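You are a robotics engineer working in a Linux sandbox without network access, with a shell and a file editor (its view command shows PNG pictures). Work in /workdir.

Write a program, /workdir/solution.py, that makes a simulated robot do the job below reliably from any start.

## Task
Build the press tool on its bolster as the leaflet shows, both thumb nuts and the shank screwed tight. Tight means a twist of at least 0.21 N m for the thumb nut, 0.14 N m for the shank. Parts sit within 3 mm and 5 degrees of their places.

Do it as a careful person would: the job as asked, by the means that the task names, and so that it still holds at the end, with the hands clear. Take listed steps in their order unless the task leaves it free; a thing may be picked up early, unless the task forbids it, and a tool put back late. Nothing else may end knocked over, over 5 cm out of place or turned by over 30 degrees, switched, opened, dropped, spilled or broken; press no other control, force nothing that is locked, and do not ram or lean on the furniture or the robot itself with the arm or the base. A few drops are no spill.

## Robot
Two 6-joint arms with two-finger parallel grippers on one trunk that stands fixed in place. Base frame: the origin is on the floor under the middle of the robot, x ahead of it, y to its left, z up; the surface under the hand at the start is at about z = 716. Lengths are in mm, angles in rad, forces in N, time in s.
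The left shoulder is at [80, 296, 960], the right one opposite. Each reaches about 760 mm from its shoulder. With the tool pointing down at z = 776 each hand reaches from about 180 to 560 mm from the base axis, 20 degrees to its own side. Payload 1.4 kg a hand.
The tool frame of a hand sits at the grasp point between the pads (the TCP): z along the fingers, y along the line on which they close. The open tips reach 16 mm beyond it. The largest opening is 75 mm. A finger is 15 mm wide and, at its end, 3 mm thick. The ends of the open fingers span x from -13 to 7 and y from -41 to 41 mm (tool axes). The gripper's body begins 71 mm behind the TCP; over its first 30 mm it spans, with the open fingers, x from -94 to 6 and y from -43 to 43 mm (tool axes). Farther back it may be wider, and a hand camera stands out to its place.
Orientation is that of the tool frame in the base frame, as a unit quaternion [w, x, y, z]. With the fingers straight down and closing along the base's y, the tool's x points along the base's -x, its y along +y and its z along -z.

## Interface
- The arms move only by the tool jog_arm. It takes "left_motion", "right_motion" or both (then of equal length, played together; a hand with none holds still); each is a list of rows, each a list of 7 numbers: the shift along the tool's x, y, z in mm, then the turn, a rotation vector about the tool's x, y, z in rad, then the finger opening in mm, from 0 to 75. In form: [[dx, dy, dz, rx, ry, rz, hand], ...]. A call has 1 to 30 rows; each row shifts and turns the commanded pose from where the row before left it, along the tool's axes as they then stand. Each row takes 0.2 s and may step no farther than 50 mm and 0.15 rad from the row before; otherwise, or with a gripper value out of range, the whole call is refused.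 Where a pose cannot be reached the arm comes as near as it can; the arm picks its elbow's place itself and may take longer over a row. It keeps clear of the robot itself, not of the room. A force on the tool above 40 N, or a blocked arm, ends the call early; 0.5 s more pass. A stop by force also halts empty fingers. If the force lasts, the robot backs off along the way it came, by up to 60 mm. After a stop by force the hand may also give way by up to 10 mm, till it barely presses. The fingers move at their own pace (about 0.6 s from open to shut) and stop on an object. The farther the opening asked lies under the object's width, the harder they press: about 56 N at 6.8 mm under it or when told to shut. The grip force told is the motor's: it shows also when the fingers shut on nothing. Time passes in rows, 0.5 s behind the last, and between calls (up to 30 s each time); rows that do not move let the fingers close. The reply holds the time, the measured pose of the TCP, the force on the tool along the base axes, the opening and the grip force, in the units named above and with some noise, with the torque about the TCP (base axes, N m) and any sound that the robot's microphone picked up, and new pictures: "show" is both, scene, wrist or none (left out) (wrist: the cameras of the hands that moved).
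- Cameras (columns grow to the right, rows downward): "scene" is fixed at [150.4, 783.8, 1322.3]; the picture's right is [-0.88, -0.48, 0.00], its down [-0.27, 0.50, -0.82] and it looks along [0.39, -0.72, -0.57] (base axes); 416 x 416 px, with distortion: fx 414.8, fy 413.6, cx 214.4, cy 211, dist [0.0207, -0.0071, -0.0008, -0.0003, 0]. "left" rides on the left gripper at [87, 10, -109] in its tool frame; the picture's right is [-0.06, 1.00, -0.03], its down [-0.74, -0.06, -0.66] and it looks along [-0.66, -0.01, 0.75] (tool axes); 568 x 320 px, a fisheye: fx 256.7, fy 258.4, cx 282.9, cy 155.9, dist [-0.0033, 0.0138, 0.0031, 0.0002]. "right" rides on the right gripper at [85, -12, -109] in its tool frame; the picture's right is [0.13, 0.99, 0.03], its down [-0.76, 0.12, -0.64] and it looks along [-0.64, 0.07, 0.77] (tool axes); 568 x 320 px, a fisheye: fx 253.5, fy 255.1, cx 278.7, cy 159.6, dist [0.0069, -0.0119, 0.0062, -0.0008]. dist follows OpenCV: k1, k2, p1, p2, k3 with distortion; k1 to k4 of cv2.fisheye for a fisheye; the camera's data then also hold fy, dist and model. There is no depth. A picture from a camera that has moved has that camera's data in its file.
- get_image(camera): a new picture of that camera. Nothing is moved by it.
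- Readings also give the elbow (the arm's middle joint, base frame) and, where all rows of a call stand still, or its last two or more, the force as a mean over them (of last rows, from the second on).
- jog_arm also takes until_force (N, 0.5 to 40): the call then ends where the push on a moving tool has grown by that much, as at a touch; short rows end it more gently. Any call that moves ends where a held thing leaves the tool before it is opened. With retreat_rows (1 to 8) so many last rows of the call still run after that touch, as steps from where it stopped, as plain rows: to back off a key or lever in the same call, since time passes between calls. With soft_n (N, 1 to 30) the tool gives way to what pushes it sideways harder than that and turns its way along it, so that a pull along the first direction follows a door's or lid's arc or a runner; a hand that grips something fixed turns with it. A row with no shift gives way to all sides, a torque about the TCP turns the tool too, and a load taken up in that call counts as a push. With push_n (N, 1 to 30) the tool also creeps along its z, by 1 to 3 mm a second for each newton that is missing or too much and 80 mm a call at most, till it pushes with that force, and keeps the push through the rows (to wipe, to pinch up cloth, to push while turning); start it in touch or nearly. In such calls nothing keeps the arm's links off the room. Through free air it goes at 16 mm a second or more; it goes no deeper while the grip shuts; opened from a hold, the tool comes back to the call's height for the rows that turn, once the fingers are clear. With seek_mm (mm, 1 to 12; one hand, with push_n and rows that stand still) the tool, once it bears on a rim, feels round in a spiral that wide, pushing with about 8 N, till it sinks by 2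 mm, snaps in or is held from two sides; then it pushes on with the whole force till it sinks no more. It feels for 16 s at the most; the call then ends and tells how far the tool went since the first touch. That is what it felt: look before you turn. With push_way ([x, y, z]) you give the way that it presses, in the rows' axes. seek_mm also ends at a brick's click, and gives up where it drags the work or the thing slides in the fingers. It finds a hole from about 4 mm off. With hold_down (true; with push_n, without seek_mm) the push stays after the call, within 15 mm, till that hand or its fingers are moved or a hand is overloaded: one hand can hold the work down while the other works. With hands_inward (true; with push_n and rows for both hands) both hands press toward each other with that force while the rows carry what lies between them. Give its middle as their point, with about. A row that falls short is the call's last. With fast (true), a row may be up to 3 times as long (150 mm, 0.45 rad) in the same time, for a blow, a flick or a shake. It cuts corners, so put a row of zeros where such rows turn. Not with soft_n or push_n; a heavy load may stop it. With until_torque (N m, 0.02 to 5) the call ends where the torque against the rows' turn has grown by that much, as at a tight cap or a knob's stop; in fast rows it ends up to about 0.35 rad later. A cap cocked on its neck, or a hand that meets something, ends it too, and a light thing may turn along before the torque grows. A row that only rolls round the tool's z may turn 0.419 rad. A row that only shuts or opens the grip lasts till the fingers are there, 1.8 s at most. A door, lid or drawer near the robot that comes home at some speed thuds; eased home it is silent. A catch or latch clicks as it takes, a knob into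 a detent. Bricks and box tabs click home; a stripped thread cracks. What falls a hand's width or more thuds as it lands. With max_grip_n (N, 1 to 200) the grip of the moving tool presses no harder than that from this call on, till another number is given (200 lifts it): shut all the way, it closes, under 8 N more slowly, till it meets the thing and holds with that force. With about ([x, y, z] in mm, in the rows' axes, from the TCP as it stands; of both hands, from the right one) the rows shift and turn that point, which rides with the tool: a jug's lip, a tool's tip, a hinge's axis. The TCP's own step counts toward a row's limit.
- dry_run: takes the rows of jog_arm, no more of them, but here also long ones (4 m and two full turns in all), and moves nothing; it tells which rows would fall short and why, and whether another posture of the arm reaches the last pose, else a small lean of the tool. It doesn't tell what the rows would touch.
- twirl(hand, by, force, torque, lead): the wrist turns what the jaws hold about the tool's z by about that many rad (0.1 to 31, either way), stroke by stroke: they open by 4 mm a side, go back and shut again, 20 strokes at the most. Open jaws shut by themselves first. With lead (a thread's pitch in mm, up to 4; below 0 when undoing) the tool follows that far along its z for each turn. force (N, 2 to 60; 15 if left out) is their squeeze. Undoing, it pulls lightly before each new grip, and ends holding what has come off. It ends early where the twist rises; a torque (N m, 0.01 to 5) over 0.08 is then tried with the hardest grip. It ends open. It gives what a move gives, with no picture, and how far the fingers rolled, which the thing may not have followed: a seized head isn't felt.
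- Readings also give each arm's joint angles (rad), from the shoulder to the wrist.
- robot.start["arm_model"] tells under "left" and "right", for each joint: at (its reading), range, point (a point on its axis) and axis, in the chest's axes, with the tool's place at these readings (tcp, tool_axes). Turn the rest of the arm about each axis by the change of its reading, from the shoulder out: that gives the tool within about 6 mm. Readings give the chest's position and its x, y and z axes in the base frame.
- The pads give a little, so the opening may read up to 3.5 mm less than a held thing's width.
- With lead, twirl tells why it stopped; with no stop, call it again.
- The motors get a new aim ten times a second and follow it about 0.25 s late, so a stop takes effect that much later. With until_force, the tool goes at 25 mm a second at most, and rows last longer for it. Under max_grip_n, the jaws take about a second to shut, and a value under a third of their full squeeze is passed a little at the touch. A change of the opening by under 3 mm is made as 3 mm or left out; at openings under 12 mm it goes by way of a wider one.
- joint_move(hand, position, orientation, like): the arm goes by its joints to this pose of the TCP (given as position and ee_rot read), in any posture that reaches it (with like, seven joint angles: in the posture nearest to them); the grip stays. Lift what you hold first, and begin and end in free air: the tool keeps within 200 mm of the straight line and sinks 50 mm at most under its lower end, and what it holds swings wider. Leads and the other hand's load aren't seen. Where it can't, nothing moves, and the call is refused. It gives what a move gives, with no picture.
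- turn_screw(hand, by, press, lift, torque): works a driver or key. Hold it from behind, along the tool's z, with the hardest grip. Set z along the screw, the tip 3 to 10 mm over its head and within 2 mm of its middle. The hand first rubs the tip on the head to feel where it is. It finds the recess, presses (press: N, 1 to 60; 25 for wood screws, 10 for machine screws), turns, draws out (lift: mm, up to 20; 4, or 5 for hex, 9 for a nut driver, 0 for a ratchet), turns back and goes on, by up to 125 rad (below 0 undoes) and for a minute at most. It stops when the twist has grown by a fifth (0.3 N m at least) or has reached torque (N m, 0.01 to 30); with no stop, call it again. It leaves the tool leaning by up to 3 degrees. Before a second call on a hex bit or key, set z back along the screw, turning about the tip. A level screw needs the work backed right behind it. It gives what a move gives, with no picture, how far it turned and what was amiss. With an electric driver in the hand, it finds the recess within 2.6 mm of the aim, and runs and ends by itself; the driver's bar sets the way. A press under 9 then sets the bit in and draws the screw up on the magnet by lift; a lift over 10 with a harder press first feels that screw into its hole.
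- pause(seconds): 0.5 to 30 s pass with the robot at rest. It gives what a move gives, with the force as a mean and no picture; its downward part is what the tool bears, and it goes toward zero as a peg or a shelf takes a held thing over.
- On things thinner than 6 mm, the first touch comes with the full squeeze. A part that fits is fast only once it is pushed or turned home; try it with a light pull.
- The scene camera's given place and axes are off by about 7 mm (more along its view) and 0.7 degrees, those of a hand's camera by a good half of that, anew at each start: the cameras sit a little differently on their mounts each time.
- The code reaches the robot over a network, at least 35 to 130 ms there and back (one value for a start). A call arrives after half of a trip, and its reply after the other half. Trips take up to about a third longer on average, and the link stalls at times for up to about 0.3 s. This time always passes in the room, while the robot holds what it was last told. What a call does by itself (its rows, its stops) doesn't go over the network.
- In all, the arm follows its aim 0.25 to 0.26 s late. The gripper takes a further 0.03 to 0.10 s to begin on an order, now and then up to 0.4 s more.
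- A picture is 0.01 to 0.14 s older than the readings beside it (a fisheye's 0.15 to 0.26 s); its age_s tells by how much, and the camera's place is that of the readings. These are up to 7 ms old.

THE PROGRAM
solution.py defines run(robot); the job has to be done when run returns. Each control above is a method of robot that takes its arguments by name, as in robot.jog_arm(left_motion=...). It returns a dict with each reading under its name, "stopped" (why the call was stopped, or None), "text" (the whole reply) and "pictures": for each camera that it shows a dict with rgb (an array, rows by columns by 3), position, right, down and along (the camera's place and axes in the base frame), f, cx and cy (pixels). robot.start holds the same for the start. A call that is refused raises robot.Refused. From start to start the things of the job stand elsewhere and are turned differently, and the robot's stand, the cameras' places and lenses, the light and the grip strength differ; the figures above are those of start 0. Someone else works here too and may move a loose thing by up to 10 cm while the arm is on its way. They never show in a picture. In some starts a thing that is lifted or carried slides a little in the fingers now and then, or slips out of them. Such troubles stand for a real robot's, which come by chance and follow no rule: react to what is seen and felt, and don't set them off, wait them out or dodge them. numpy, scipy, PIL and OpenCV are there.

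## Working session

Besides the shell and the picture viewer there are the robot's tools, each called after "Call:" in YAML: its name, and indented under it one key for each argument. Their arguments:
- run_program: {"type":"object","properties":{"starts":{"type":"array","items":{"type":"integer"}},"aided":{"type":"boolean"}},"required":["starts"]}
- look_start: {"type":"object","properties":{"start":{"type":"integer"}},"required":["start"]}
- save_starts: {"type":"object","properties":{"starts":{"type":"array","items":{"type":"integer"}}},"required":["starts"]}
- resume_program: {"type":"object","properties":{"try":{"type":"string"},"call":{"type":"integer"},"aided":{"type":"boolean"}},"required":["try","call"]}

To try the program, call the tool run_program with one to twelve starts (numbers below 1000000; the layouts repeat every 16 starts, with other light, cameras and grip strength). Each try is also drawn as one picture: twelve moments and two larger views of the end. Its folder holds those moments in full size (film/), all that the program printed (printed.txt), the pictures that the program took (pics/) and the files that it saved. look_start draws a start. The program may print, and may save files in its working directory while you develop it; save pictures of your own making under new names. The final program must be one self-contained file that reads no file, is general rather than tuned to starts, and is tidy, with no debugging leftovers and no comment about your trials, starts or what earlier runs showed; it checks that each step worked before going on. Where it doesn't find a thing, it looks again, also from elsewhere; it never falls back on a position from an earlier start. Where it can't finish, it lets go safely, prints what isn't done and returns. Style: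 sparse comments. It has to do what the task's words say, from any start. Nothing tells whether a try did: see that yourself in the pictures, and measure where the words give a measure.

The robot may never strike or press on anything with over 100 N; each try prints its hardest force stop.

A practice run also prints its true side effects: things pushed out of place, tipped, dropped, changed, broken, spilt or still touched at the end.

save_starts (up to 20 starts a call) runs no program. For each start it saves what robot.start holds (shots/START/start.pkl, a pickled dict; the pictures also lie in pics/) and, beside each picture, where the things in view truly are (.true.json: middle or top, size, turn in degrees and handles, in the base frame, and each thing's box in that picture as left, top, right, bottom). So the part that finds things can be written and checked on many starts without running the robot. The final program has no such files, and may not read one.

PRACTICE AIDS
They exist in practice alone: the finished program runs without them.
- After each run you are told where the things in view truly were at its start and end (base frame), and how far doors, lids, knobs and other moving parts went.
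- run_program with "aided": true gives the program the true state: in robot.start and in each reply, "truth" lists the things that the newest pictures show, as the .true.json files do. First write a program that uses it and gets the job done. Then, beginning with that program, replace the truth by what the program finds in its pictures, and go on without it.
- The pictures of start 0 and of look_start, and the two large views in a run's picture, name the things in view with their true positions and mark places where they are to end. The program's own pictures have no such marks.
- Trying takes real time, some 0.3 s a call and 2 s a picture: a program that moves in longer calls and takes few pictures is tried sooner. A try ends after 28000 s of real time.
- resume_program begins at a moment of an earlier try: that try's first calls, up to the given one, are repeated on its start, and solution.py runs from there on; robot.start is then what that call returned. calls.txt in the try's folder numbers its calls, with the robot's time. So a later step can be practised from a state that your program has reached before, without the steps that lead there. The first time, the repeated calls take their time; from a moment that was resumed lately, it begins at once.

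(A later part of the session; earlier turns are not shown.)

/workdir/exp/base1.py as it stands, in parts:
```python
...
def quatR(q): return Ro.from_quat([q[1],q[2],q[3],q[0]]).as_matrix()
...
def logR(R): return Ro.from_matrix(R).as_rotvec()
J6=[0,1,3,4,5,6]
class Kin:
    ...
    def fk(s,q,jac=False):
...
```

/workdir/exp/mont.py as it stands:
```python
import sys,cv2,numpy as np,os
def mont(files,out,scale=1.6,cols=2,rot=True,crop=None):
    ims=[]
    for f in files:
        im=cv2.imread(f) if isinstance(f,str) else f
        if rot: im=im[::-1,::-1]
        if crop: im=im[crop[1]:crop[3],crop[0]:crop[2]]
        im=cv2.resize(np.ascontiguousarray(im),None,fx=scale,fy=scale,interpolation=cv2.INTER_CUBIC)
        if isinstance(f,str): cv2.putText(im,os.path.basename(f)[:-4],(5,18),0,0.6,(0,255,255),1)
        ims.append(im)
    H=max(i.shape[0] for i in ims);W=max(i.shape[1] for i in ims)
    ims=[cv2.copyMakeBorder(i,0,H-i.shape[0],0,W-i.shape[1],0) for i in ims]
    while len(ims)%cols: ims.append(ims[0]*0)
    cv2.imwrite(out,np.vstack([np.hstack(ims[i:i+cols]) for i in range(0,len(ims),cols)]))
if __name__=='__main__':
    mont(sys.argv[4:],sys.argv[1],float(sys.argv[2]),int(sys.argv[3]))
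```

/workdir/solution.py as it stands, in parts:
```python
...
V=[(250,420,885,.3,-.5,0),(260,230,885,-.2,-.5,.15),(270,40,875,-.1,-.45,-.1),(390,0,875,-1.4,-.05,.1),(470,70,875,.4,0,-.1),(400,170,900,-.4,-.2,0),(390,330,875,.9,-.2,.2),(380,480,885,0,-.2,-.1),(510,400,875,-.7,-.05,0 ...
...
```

View /workdir/pics/a.png

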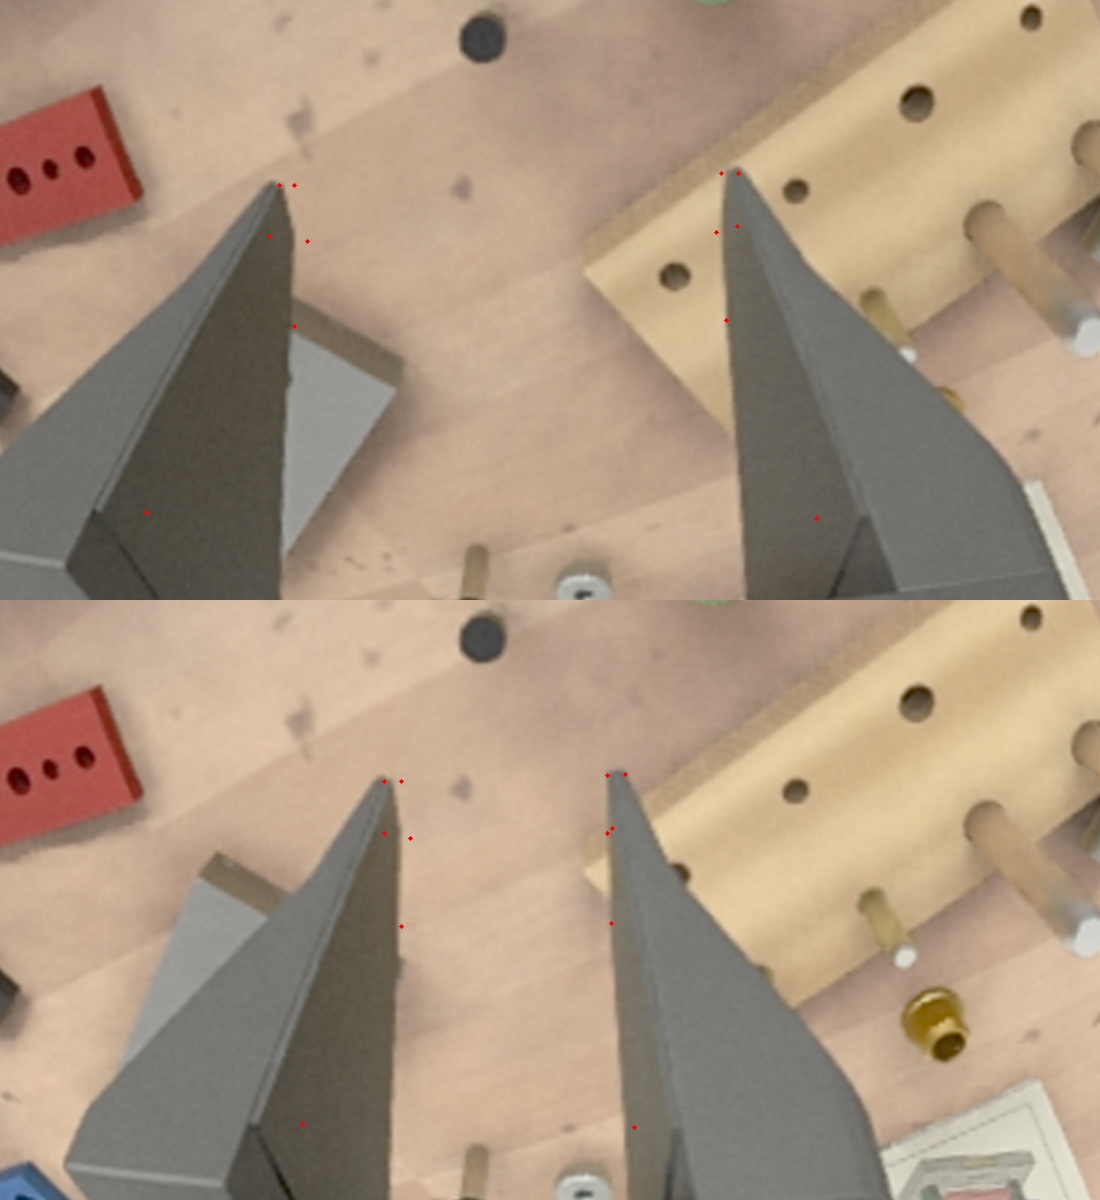

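```bash
cd /workdir/exp; cat > fit2.py <<'EOF'
from vis import *
import sys
for run in sys.argv[1:]:
  S,L,st=pickle.load(open(run+'.ba','rb'))
  log=pickle.load(open(f'/workdir/runs/{run}/log.pkl','rb'))
  for h in ('left',):
    K=Kin(st,h);C=[c for c in S if c.h==h and c.n>=10]
    def getq(o):
        q=np.array(o[h+'_joint angles'])[J6]; p,R=np.array(o[h+'_position']),quatR(o[h+'_ee_rot'])
        pp,RR,J,_=K.fk(q,True)
        A=np.vstack([J[:3]/0.1,J[3:]/0.001,np.eye(6)/0.001]);b=np.r_[(p-pp)/0.1,logR(R@RR.T)/0.001,np.zeros(6)]
        return q+np.linalg.lstsq(A,b,rcond=None)[0]
    play={};l=K.at.copy()
    for n,k,o in log:
        if 'left_position' in o:
            q=getq(o);l=np.clip(l,q-.003,q+.003);play[o['time']]=(q-l)/.003
    rowsA=[];B=[];W=[];T=[]
    for c in C:
        q=getq(c.o);p,R,J,P=K.fk(q,True)
        A=J[3:].T; Jc=np.vstack([np.cross(A,c.p0-P).T,A.T])
        com=[(P[1]+P[2])/2,(P[2]+P[3])/2,(P[3]+P[4])/2,P[5]+R[:,2]*30];ms=[1.5,1.0,0.5,1.1]
        tau=np.array([sum(m*9.81e-3*np.cross(cm-P[j],[0,0,-1])@A[j] for k,(m,cm) in enumerate(zip(ms,com)) if (k+1>=j or k==3)) for j in range(6)])
        mount=np.block([[R,np.zeros((3,3))],[np.zeros((3,3)),R]])
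        base=np.block([[np.eye(3),np.cross(np.eye(3),c.p0-P[0]).T],[np.zeros((3,3)),np.eye(3)]])
        e=(c.o['qc'][h]-q)/np.array([7,28,17,13,14,14])*1e3
        lag=np.clip(e*1.5,-1,1)
        geo=[]
        for j in (1,2,3):
            u=P[j+1]-P[j];u/=np.linalg.norm(u);v=np.cross(u,A[j])
            geo+=[np.r_[u,0,0,0]*200,np.r_[A[j],0,0,0]*200,np.r_[np.cross(u,c.p0-P[j]),u],np.r_[np.cross(v,c.p0-P[j]),v]]
        rowsA.append(dict(off=Jc,mount=mount,base=base[:,:5],flex=(Jc*tau)[:,1:5],lash=Jc*lag,lin=Jc*e,sgn=Jc*np.tanh(e*5),play=Jc*play[c.o['time']],geo=np.array(geo).T,gain=Jc*(q-np.array([0,.5,1.5,1.1,1.57,0])),gs=(Jc*np.tanh(tau/0.1))[:,3:5]))
        B.append(np.r_[c.p-c.p0,logR(c.R@c.R0.T)])
        W.append(np.linalg.cholesky(np.linalg.inv(np.linalg.inv(c.info*4)+np.diag([.2]*3+[.0007]*3)**2)).T)
        T.append(np.block([[np.eye(3),np.cross(np.eye(3),p-c.p0).T],[np.zeros((3,3)),np.eye(3)*1000]]))
    print(run,h,len(C))
    b=['off','mount','base','flex']
    for keys in (b,b+['lash'],b+['lin'],b+['sgn'],b+['play'],b+['play','gain'],b+['play','gs'],b+['play','geo'],b+['play','gain','geo'],b+['play','lin','gain','gs','geo']):
        As=[np.hstack([r[k] for k in keys]) for r in rowsA]
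        pri=dict(off=[.05]*6,mount=[5]*3+[.01]*3,base=[10]*3+[.03]*2,flex=[.02]*4,lash=[.01]*6,lin=[.01]*6,sgn=[.01]*6,play=[.01]*6,gain=[.02]*6,gs=[.01]*2,geo=[.01]*12)
        pr=np.concatenate([pri[k] for k in keys])
        x,ss=np.linalg.lstsq(np.vstack([w@a for w,a in zip(W,As)]+[np.diag(1/pr)]),np.concatenate([w@b for w,b in zip(W,B)]+[pr*0]),rcond=None)[:2]
        res=np.array([t@(b-a@x) for t,a,b in zip(T,As,B)])
        print('  ',keys[4:],ss,'rms*10',np.median(abs(res),0)*15)
        if len(keys)==9:
          i=0
          for k in keys:
            n=len(pri[k]);print('       ',k,x[i:i+n]*np.where(np.array(pri[k])<1,1000,1));i+=n
EOF
python3 fit2.py 005_start0 005_start7
```

```text
005_start0 left 49
   [] [3866.6] rms*10 [ 8.  11.1  6.1 31.3 40.5 47.9]
   ['lash'] [1285.1] rms*10 [ 6.4  5.4  5.3 21.  18.8 18.2]
   ['lin'] [1277.3] rms*10 [ 6.3  6.1  5.5 16.8 19.3 19.4]
   ['sgn'] [1358.] rms*10 [ 6.2  7.8  5.6 21.2 18.5 16.2]
   ['play'] [1997.4] rms*10 [ 7.9  9.6  5.5 20.2 21.9 27.2]
   ['play', 'gain'] [1414.1] rms*10 [ 4.9 10.1  3.6 18.  15.7 19.7]
   ['play', 'gs'] [1970.8] rms*10 [ 8.2  9.1  5.3 16.1 19.  27.8]
   ['play', 'geo'] [1429.1] rms*10 [ 6.4  7.9  3.  14.9 17.8 26.3]
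   ['play', 'gain', 'geo'] [1257.6] rms*10 [ 6.5  8.7  2.9 14.2 15.4 20.4]
   ['play', 'lin', 'gain', 'gs', 'geo'] [686.2] rms*10 [ 4.5  4.1  2.8 15.1 15.3 14.1]
        off [ 21.3  24.9 -15.9 -46.1  36.2   1.6]
        mount [ 0.9  0.5  2.9 -2.6 -8.2 -1.1]
        base [ -9.1   6.1   5.9  -1.7 -21.5]
        flex [-0.1  2.8  5.5  3.3]
        play [-0.   0.1  1.5 -0.4 -0.7 -0.4]
        lin [-3.6 -1.2 -1.8 -1.5 -2.5 -2.5]
        gain [ 0.9 11.7  9.9  5.7  1.6 -2. ]
        gs [2.  1.5]
        geo [ 7.2 -0.3  1.1 -1.5 10.7 -0.3  0.5  0.2  4.4 -0.3  0.9  1.1]
005_start7 left 48
   [] [3676.3] rms*10 [ 7.9 12.3  8.  27.4 36.  35.2]
   ['lash'] [849.7] rms*10 [ 5.1  3.4  3.8 12.6 15.  21.7]
   ['lin'] [857.3] rms*10 [ 5.2  4.9  4.  11.8 10.9 19.5]
   ['sgn'] [912.8] rms*10 [ 5.2  4.6  4.  13.2 16.  18.6]
   ['play'] [1342.2] rms*10 [ 4.6  6.2  4.4 12.3 16.1 21.6]
   ['play', 'gain'] [1151.7] rms*10 [ 4.   5.6  3.1 12.3 14.9 16.8]
   ['play', 'gs'] [1304.9] rms*10 [ 4.9  5.9  4.3 13.7 17.  20.8]
   ['play', 'geo'] [1202.5] rms*10 [ 4.1  7.2  3.5  9.4 14.  22. ]
   ['play', 'gain', 'geo'] [1077.9] rms*10 [ 4.4  7.3  3.3 10.2 12.5 14.8]
   ['play', 'lin', 'gain', 'gs', 'geo'] [628.1] rms*10 [ 3.9  4.5  1.9  8.5 14.1 13.3]
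        off [-20.2  14.1 -17.3  38.5   4.1 -73.9]
        mount [-6.  -1.7  8.7  9.8  1.3  3.1]
        base [ -3.1 -11.2  -1.   -0.8 -15.2]
        flex [-0.   2.9  6.   2.8]
        play [-0.4 -0.2  1.5 -0.8 -0.1  0.3]
        lin [-2.9 -1.7 -1.7 -1.1 -2.6 -2.9]
        gain [ 1.  12.9  7.   3.   5.8 -1.4]
        gs [1.4 3.1]
        geo [-3.8  1.7  1.7  0.2  4.5  1.7 -2.4  0.8 -0.9  1.7  2.  -0.2]
```

```bash
mkdir -p /workdir/src; cd /workdir; cat > src/a_geom.py <<'EOF'
"""Builds the press tool on its bolster with two soft arms and their hand cameras.

Lengths are in mm. The world frame is the base frame with the bench top at z = 0.
Knots in the bench top calibrate the arms; parts are found by fitting their outlines.
"""
import itertools

import cv2
import numpy as np
from scipy import ndimage, sparse
from scipy.sparse.csgraph import connected_components
from scipy.spatial import ConvexHull, cKDTree

X, Y, Z = np.eye(3)


class Trouble(Exception):
    """A step did not work out."""


# ---------------------------------------------------------------- geometry

def norm(v):
    return np.sqrt((np.asarray(v) ** 2).sum(-1))


def unit(v):
    return v / (norm(v)[..., None] + 1e-12)


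def cross(a, b):
    return a[..., [1, 2, 0]] * b[..., [2, 0, 1]] - a[..., [2, 0, 1]] * b[..., [1, 2, 0]]


def wrap(angle, period=2 * np.pi):
    return (angle + period / 2) % period - period / 2


def rot(v):
    return cv2.Rodrigues(np.array(v, float))[0]


def rotvec(R):
    return cv2.Rodrigues(np.array(R[:3, :3], float))[0].ravel()


def quat_matrix(q):
    v = np.array(q[1:], float)
    return rot(unit(v) * 2 * np.arctan2(norm(v), q[0]))


def frame(p=(0, 0, 0), R=np.eye(3)):
    T = np.eye(4)
    T[:3, :3], T[:3, 3] = R, p
    return T


def inv(T):
    return frame(-T[:3, :3].T @ T[:3, 3], T[:3, :3].T)


def carry(T, points):
    return np.asarray(points, float) @ T[:3, :3].T + T[:3, 3]


def nudged(T, shift=(0, 0, 0), turn=(0, 0, 0), about=None):
    """T turned about a point (its origin by default) and shifted, in world axes."""
    R = rot(turn)
    about = T[:3, 3] if about is None else about
    return frame(about + R @ (T[:3, 3] - about) + shift, R @ T[:3, :3])


def offset(A, B):
    """The shift and turn that nudge A onto B."""
    return np.concatenate([B[:3, 3] - A[:3, 3], rotvec(B[:3, :3] @ A[:3, :3].T)])


def heading(v):
    return np.arctan2(v[1], v[0])


def spokes(count, start=0.0):
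    a = start + np.arange(count) * 2 * np.pi / count
    return np.stack([np.cos(a), np.sin(a), 0 * a], 1)


def segment(a, b, step):
    """Points along a line, and its direction at each."""
    a, b = np.array(a, float), np.array(b, float)
    n = max(1, int(round(norm(b - a) / step)))
    return a + np.outer((np.arange(n) + 0.5) / n, b - a), np.tile(unit(b - a), (n, 1))


def corners(xs, ys, zs):
    return np.array(list(itertools.product(xs, ys, zs)), float)


class Solid:
    """A convex body."""

    def __init__(self, points, planes=None):
        self.points = np.asarray(points, float)
        self.planes = np.unique(ConvexHull(self.points).equations.round(6), axis=0) if planes is None else planes
        self.centre = (self.points.max(0) + self.points.min(0)) / 2
        self.radius = norm(self.points - self.centre).max()

    def at(self, T):
        normals = self.planes[:, :3] @ T[:3, :3].T
        return Solid(carry(T, self.points), np.column_stack([normals, self.planes[:, 3] - normals @ T[:3, 3]]))

    def distance(self, points):
        return (points @ self.planes[:, :3].T + self.planes[:, 3]).max(-1)

    def hides(self, eye, points, grow=0.0):
        """Which of the points lie behind or in the body as seen from eye."""
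        room = grow - self.planes[:, :3] @ eye - self.planes[:, 3]
        rate = (points - eye) @ self.planes[:, :3].T + 1e-9
        t = room / rate
        return np.where(rate < 0, t, 0).max(-1) < np.where(rate > 0, t, 1).min(-1).clip(None, 1)


EOF
cat > src/b_view.py <<'EOF'
# ---------------------------------------------------------------- pictures

class View:
    """A fisheye picture with the camera's pose T and the solids that block its sight."""

    def __init__(self, picture, T, blockers=()):
        self.rgb = np.asarray(picture["rgb"], np.float32)
        self.focal = np.array([picture["f"], picture["fy"]])
        self.middle = np.array([picture["cx"], picture["cy"]])
        self.lens = np.array(picture["dist"])[3::-1]
        self.T = T
        self.blockers = list(blockers)

    @property
    def eye(self):
        return self.T[:3, 3]

    def stretch(self, angle):
        return 1 + angle ** 2 * np.polyval(self.lens, angle ** 2)

    def pixels(self, points):
        p = (points - self.eye) @ self.T[:3, :3]
        r = norm(p[..., :2]) + 1e-9
        angle = np.arctan2(r, p[..., 2]).clip(0, 1.4)
        return p[..., :2] * (angle * self.stretch(angle) / r)[..., None] * self.focal + self.middle

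    def on_level(self, pixels, z=0.0):
        p = (pixels - self.middle) / self.focal
        angle = norm(p)
        for _ in range(8):
            angle = norm(p) / self.stretch(angle)
        rays = np.concatenate([unit(p) * np.sin(angle)[..., None], np.cos(angle)[..., None]], -1) @ self.T[:3, :3].T
        return self.eye + rays * ((z - self.eye[2]) / rays[..., 2])[..., None]

    def inside(self, pixels, margin=3):
        size = np.array(self.rgb.shape[1::-1])
        framed = ((pixels > margin) & (pixels < size - 1 - margin)).all(-1)
        return framed & (norm(pixels - self.middle) < size[0] / 2 - 10 - margin)

    def sees(self, points, others=(), grow=1.2):
        seen = self.inside(self.pixels(points))
        if not seen.any():
            return seen
        rays = unit(points - self.eye)
        for solid in [*self.blockers, *others]:
            near = seen & (norm(cross(rays, solid.centre - self.eye)) < solid.radius + 2 * abs(grow))
            if near.any():
                seen[near] = ~solid.hides(self.eye, points[near], grow)
        return seen

    def sample(self, pixels, image=None):
        pixels = np.asarray(pixels, np.float32)
        return cv2.remap(self.rgb if image is None else image, pixels[..., 0], pixels[..., 1],
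                         cv2.INTER_CUBIC, borderMode=cv2.BORDER_REPLICATE)

    def open_pixels(self):
        """1 where the picture shows the room rather than the hand or the lens's rim."""
        rows, cols = np.indices(self.rgb.shape[:2])
        mask = self.inside(np.dstack([cols, rows]), 1).astype(np.uint8)
        steps = np.linspace(0, 1, 5)[:, None, None, None]
        for solid in self.blockers:
            points = (solid.points[:, None] * steps + solid.points * (1 - steps)).reshape(-1, 3)
            cv2.fillConvexPoly(mask, cv2.convexHull(self.pixels(points).round().astype(np.int32)), 0)
        return cv2.erode(mask, np.ones((7, 7))).astype(np.float32)

    def plan(self, corner, shape, z=0.0, step=1.0):
        """The picture laid onto a level grid (rows along x), and where that is valid."""
        coarse = np.indices((shape[0] // 4, shape[1] // 4)) * 4 + 1.5
        points = np.dstack([corner[0] + coarse[0] * step, corner[1] + coarse[1] * step, 0 * coarse[0] + z])
        pixels = cv2.resize(self.pixels(points).astype(np.float32), shape[::-1], interpolation=cv2.INTER_LINEAR)
        laid = self.sample(pixels, np.dstack([self.rgb, self.open_pixels()]))
        return laid[..., :3].clip(0, 255), laid[..., 3] > 0.9

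    def normals(self, points, tangents):
        pixels = self.pixels(points)
        along = unit(self.pixels(points + 0.1 * tangents) - pixels)
        return pixels, along[..., ::-1] * [1, -1]

    def contrast(self, pixels, normals, reach):
        """Relative colour change across the outline, every half pixel within reach of it."""
        steps = np.arange(-int(2 * reach) - 2, int(2 * reach) + 3) / 2
        line = pixels[:, None] + steps[:, None] * normals[:, None]
        aside = 0.6 * normals[:, None, ::-1] * [1, -1]
        colour = (self.sample(line + aside) + self.sample(line - aside)) / 2
        change = norm(colour[:, 4:] + colour[:, 3:-1] - colour[:, 1:-3] - colour[:, :-4]) / 1.5
        return steps[2:-2], change / (norm(colour).mean(1, keepdims=True) + 30)

    def edges(self, pixels, normals, reach):
        """How far along each normal the likeliest edge lies, and how far to trust it."""
        steps, change = self.contrast(pixels, normals, reach + 0.5)
        before, here, after = change[:, :-2], change[:, 1:-1], change[:, 2:]
        merit = np.sqrt(here) * ((here >= before) & (here > after)) * np.exp(-0.7 * (steps[1:-1] / reach) ** 2)
        best = np.arange(len(pixels)), merit.argmax(1)
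        bend = np.maximum(2 * here[best] - before[best] - after[best], 1e-6)
        where = steps[1:-1][best[1]] + (0.25 * (after[best] - before[best]) / bend).clip(-0.5, 0.5)
        return where, ((here[best] - 0.04) / 0.16).clip(0, 1) * (merit[best] > 0)


def fit_outlines(outlines, spread, reaches=(4, 3, 2, 1.5, 1.5)):
    """Fits parameters of zero mean and the given spread to the edges in pictures.

    outlines(x) lists (view, points, tangents, points as a function of x) for what is in sight at x.
    Returns x, its covariance and the share of the outline that lies on edges.
    """
    spread = np.array(spread, float)
    x = np.zeros(len(spread))
    prior = np.diag(spread ** -2)
    information, share = prior, 0.0
    for reach in reaches:
        slopes, misses, trusts = [], [], []
        for view, points, tangents, model in outlines(x):
            if len(points):
                pixels, normals = view.normals(points, tangents)
                miss, trust = view.edges(pixels, normals, reach)
                moved = view.pixels(np.array([model(x + d) for d in np.diag(spread * 1e-3)]))
                slopes.append(((moved - pixels) * normals).sum(-1).T / (spread * 1e-3))
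                misses.append(miss)
                trusts.append(trust)
        if not slopes:
            return x, np.linalg.inv(prior), 0.0
        J, miss, trust = np.vstack(slopes), np.concatenate(misses), np.concatenate(trusts)
        step = 0 * x
        for width in np.linspace(reach, 0.3 * reach, 5):
            weight = 2 * trust / (1 + ((miss - J @ step) / width) ** 2) ** 2
            information = (J.T * weight) @ J + prior
            step = np.linalg.solve(information, (J.T * weight) @ miss - prior @ x)
        x = x + step
        share = np.mean(np.minimum(2 * trust, 1) * (abs(miss - J @ step) < 0.8))
    return x, np.linalg.inv(information), share


EOF
cat > exp/fing.py <<'EOF'
import pickle
exec(open('/workdir/src/a_geom.py').read()+open('/workdir/src/b_view.py').read())
np.set_printoptions(precision=2,suppress=True,linewidth=200)
H=[]
for s in range(12):
    log=pickle.load(open(f'/workdir/runs/006_start{s}/log.pkl','rb'))
    for h in('left','right'):
        E=[];V=[]
        for n,k,o in log:
            if 'left_position' in o: last=o
            if n=='get_image' and k['camera']==h:
                p=o['pictures'][h];Tc=frame(p['position'],np.array([p['right'],p['down'],p['along']]).T)
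                E.append(inv(frame(last[h+'_position'],quat_matrix(last[h+'_ee_rot'])))@Tc);V.append((p,last[h+'_finger_gap']))
        E=np.mean(E,0);E[:3,:3]=rot(rotvec(E))
        H.append([(View(V[i][0],E),V[i][1]) for i in (2,3,7,8,9)])
pickle.dump([[(v.__dict__,g) for v,g in h] for h in H],open('/workdir/exp/fing.pkl','wb'))
print([[g for v,g in h] for h in H[:4]])
EOF
cat > exp/fing2.py <<'EOF'
import pickle
from mont import mont
exec(open('/workdir/src/a_geom.py').read()+open('/workdir/src/b_view.py').read())
np.set_printoptions(precision=2,suppress=True,linewidth=200)
H=[]
for h in pickle.load(open('/workdir/exp/fing.pkl','rb')):
    H.append([])
    for d,g in h:
        v=View.__new__(View);v.__dict__=d;H[-1].append((v,g))
F=np.array([[-42,0,-35],[-6,0,16],[6,0,16],[6,2.5,16],[6,7,-8],[6,18.5,-38],[6,21,-58.]])
NS=[24,4,2,12,14,8]
def shape(F,gap):
    P=[];T=[]
    for sg in(1,-1):
        G=(F+[0,gap/2,0])*[1,sg,1]
        for i,n in enumerate(NS):
            if i<2 and gap<30: continue
            P.append(G[i]+np.outer((np.arange(n)+1)/(n+1),G[i+1]-G[i]));T.append(np.tile(unit(G[i+1]-G[i]),(n,1)))
    return np.vstack(P),np.vstack(T)
def place(v,x,P): return (P-v.eye)@rot(x[3:6]).T+v.eye+x[:3]
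Xs=np.zeros((len(H),7))
for it in range(8):
    A=np.zeros((21,21));b=np.zeros(21);sh=[]
    for k,h in enumerate(H):
        def outl(x): return [(v,place(v,x,shape(F,g+x[6])[0]),shape(F,g)[1],(lambda y,v=v,g=g:place(v,y,shape(F,g+y[6])[0]))) for v,g in h]
        sp=np.array([3,3,3,.005,.005,.005,.5])
        x,C,s=fit_outlines(outl,sp,(14,10,7,5,3,2,2,1.5));Xs[k]=x;sh.append(s)
        Js=[];ms=[];ws=[]
        for v,g in h:
            f=lambda y:place(v,y[:7],shape(F+y[7:].reshape(-1,3),g+y[6])[0])
            y=np.r_[x,np.zeros(21)];px,n=v.normals(f(y),shape(F,g)[1]);m,t=v.edges(px,n,max(1.5,6-it))
            Js.append(np.array([((v.pixels(f(y+d))-px)*n).sum(1)/1e-5 for d in np.eye(28)*1e-5]).T);ms.append(m);ws.append(t/(1+(m/max(.5,3-it/2))**2)**2*2)
        J=np.vstack(Js);m=np.concatenate(ms);w=np.concatenate(ws)
        I=(J.T*w)@J;r=(J.T*w)@m;I[:7,:7]+=np.diag(sp**-2.);r[:7]-=x/sp**2
        K=I[7:,:7]@np.linalg.inv(I[:7,:7]);A+=I[7:,7:]-K@I[:7,7:];b+=r[7:]-K@r[:7]
    pr=np.ones((7,3))*.2;pr[0,1]=pr[1,1]=pr[2,1]=1e6;pr[0,2]=pr[6,2]=1e6;pr[3:,0]=3
    F=F+np.linalg.solve(A+np.diag(pr.ravel()),b).reshape(-1,3)
    print(it,np.mean(sh))
print(F);print(np.c_[Xs*[1,1,1,1e3,1e3,1e3,1],sh]);print((Xs*[1,1,1,1e3,1e3,1e3,1]).mean(0),np.sqrt(np.diag(C)))
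ims=[]
for k,i in((8,3),(15,4)):
    v,g=H[k][i];im=cv2.resize((255*(v.rgb/255)**.6).astype(np.uint8)[...,::-1],None,fx=3,fy=3,interpolation=cv2.INTER_CUBIC)
    for u in v.pixels(place(v,Xs[k],shape(F,g+Xs[k][6])[0])): cv2.circle(im,tuple(((u+.5)*3).astype(int)),1,(0,0,255),-1)
    ims.append(im[300:840,300:1400])
mont(ims,'../pics/a.png',1,1,False)
EOF
cd exp; python3 fing.py; time python3 fing2.py
```

```text
[[74.8, 34.8, 0.0, 75.0, 35.0], [75.0, 35.0, 0.0, 75.0, 35.0], [74.8, 34.8, 0.0, 75.0, 35.0], [74.8, 34.8, 0.0, 75.0, 35.0]]
0 0.6575672
1 0.7124335
2 0.7617368
3 0.7702551
4 0.7793943
5 0.7747285
6 0.7745008
7 0.7780505
[[-40.31   0.   -35.  ]
 [ -7.79  -0.    13.78]
 [  5.3   -0.    14.43]
 [  7.79   1.84  11.29]
 [  7.79   6.58 -15.48]
 [  7.42  19.17 -44.65]
 [  9.    22.83 -58.  ]]
[[  1.53  -0.67  -1.84   7.21   4.57  -7.65   0.54   0.79]
 [  6.46  -4.75  -7.2    3.49   0.62   1.71   0.48   0.73]
 [ -0.24  -1.27  -2.75   6.38  -5.76  -0.15   0.62   0.8 ]
 [  2.55   1.58   1.92   2.83  -4.92   1.27   0.58   0.78]
 [ -2.27  -2.41   0.46   7.4    0.18   4.62   0.57   0.72]
 [ -1.19  -0.99   1.84   4.63  -3.09   0.07   0.44   0.78]
 [ -1.63   1.25   0.58   2.8   -3.81  -6.68   0.61   0.74]
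 [ -2.59  -1.29  -1.8   -1.36  -0.49   0.73   0.41   0.73]
 [  3.05  -0.35  -1.51   3.     1.33  -5.35   0.7    0.76]
 [ -4.69   2.58   7.4    5.33  -0.72   0.48   0.41   0.81]
 [  5.43  -0.57  -2.19  -0.63   4.6   -4.03   0.62   0.78]
 [  0.64   3.52   0.24  -2.01   2.55   3.12   0.66   0.77]
 [ -7.42  -4.83   6.77   5.6    3.84   1.92   0.73   0.78]
 [ -3.28   2.46   2.84   4.09   1.42   0.76   0.49   0.76]
 [  5.57   0.85  -6.36  -5.89   0.39 -10.95   1.17   0.82]
 [  0.97   1.06  -0.28   2.31   3.3    1.08   0.41   0.76]
 [ -1.87   1.3    5.37   1.17  -4.09   1.01   0.46   0.81]
 [ -0.14   1.21   4.11  -1.66   5.77   3.2    0.88   0.79]
 [  3.35  -1.52  -2.33   1.54   1.35  -4.02   0.85   0.79]
 [  1.23   0.58  -0.41   5.26  -0.41   3.7    1.03   0.78]
 [  1.36   0.31  -2.99  -1.05  -5.54   3.46   0.74   0.81]
 [  0.52  -2.95   2.51   0.76  -1.71   4.05   0.58   0.81]
 [ -1.1    0.8   -0.23  -1.47  -0.83  -1.1    0.71   0.8 ]
 [  4.08  -2.15  -3.57   1.41  -0.57   3.11   0.77   0.77]]
[ 0.43 -0.26  0.02  2.13 -0.08 -0.23  0.64] [0.23 0.25 0.28 0.   0.   0.   0.13]
real	0m32.691s
user	0m29.529s
sys	0m0.166s
```

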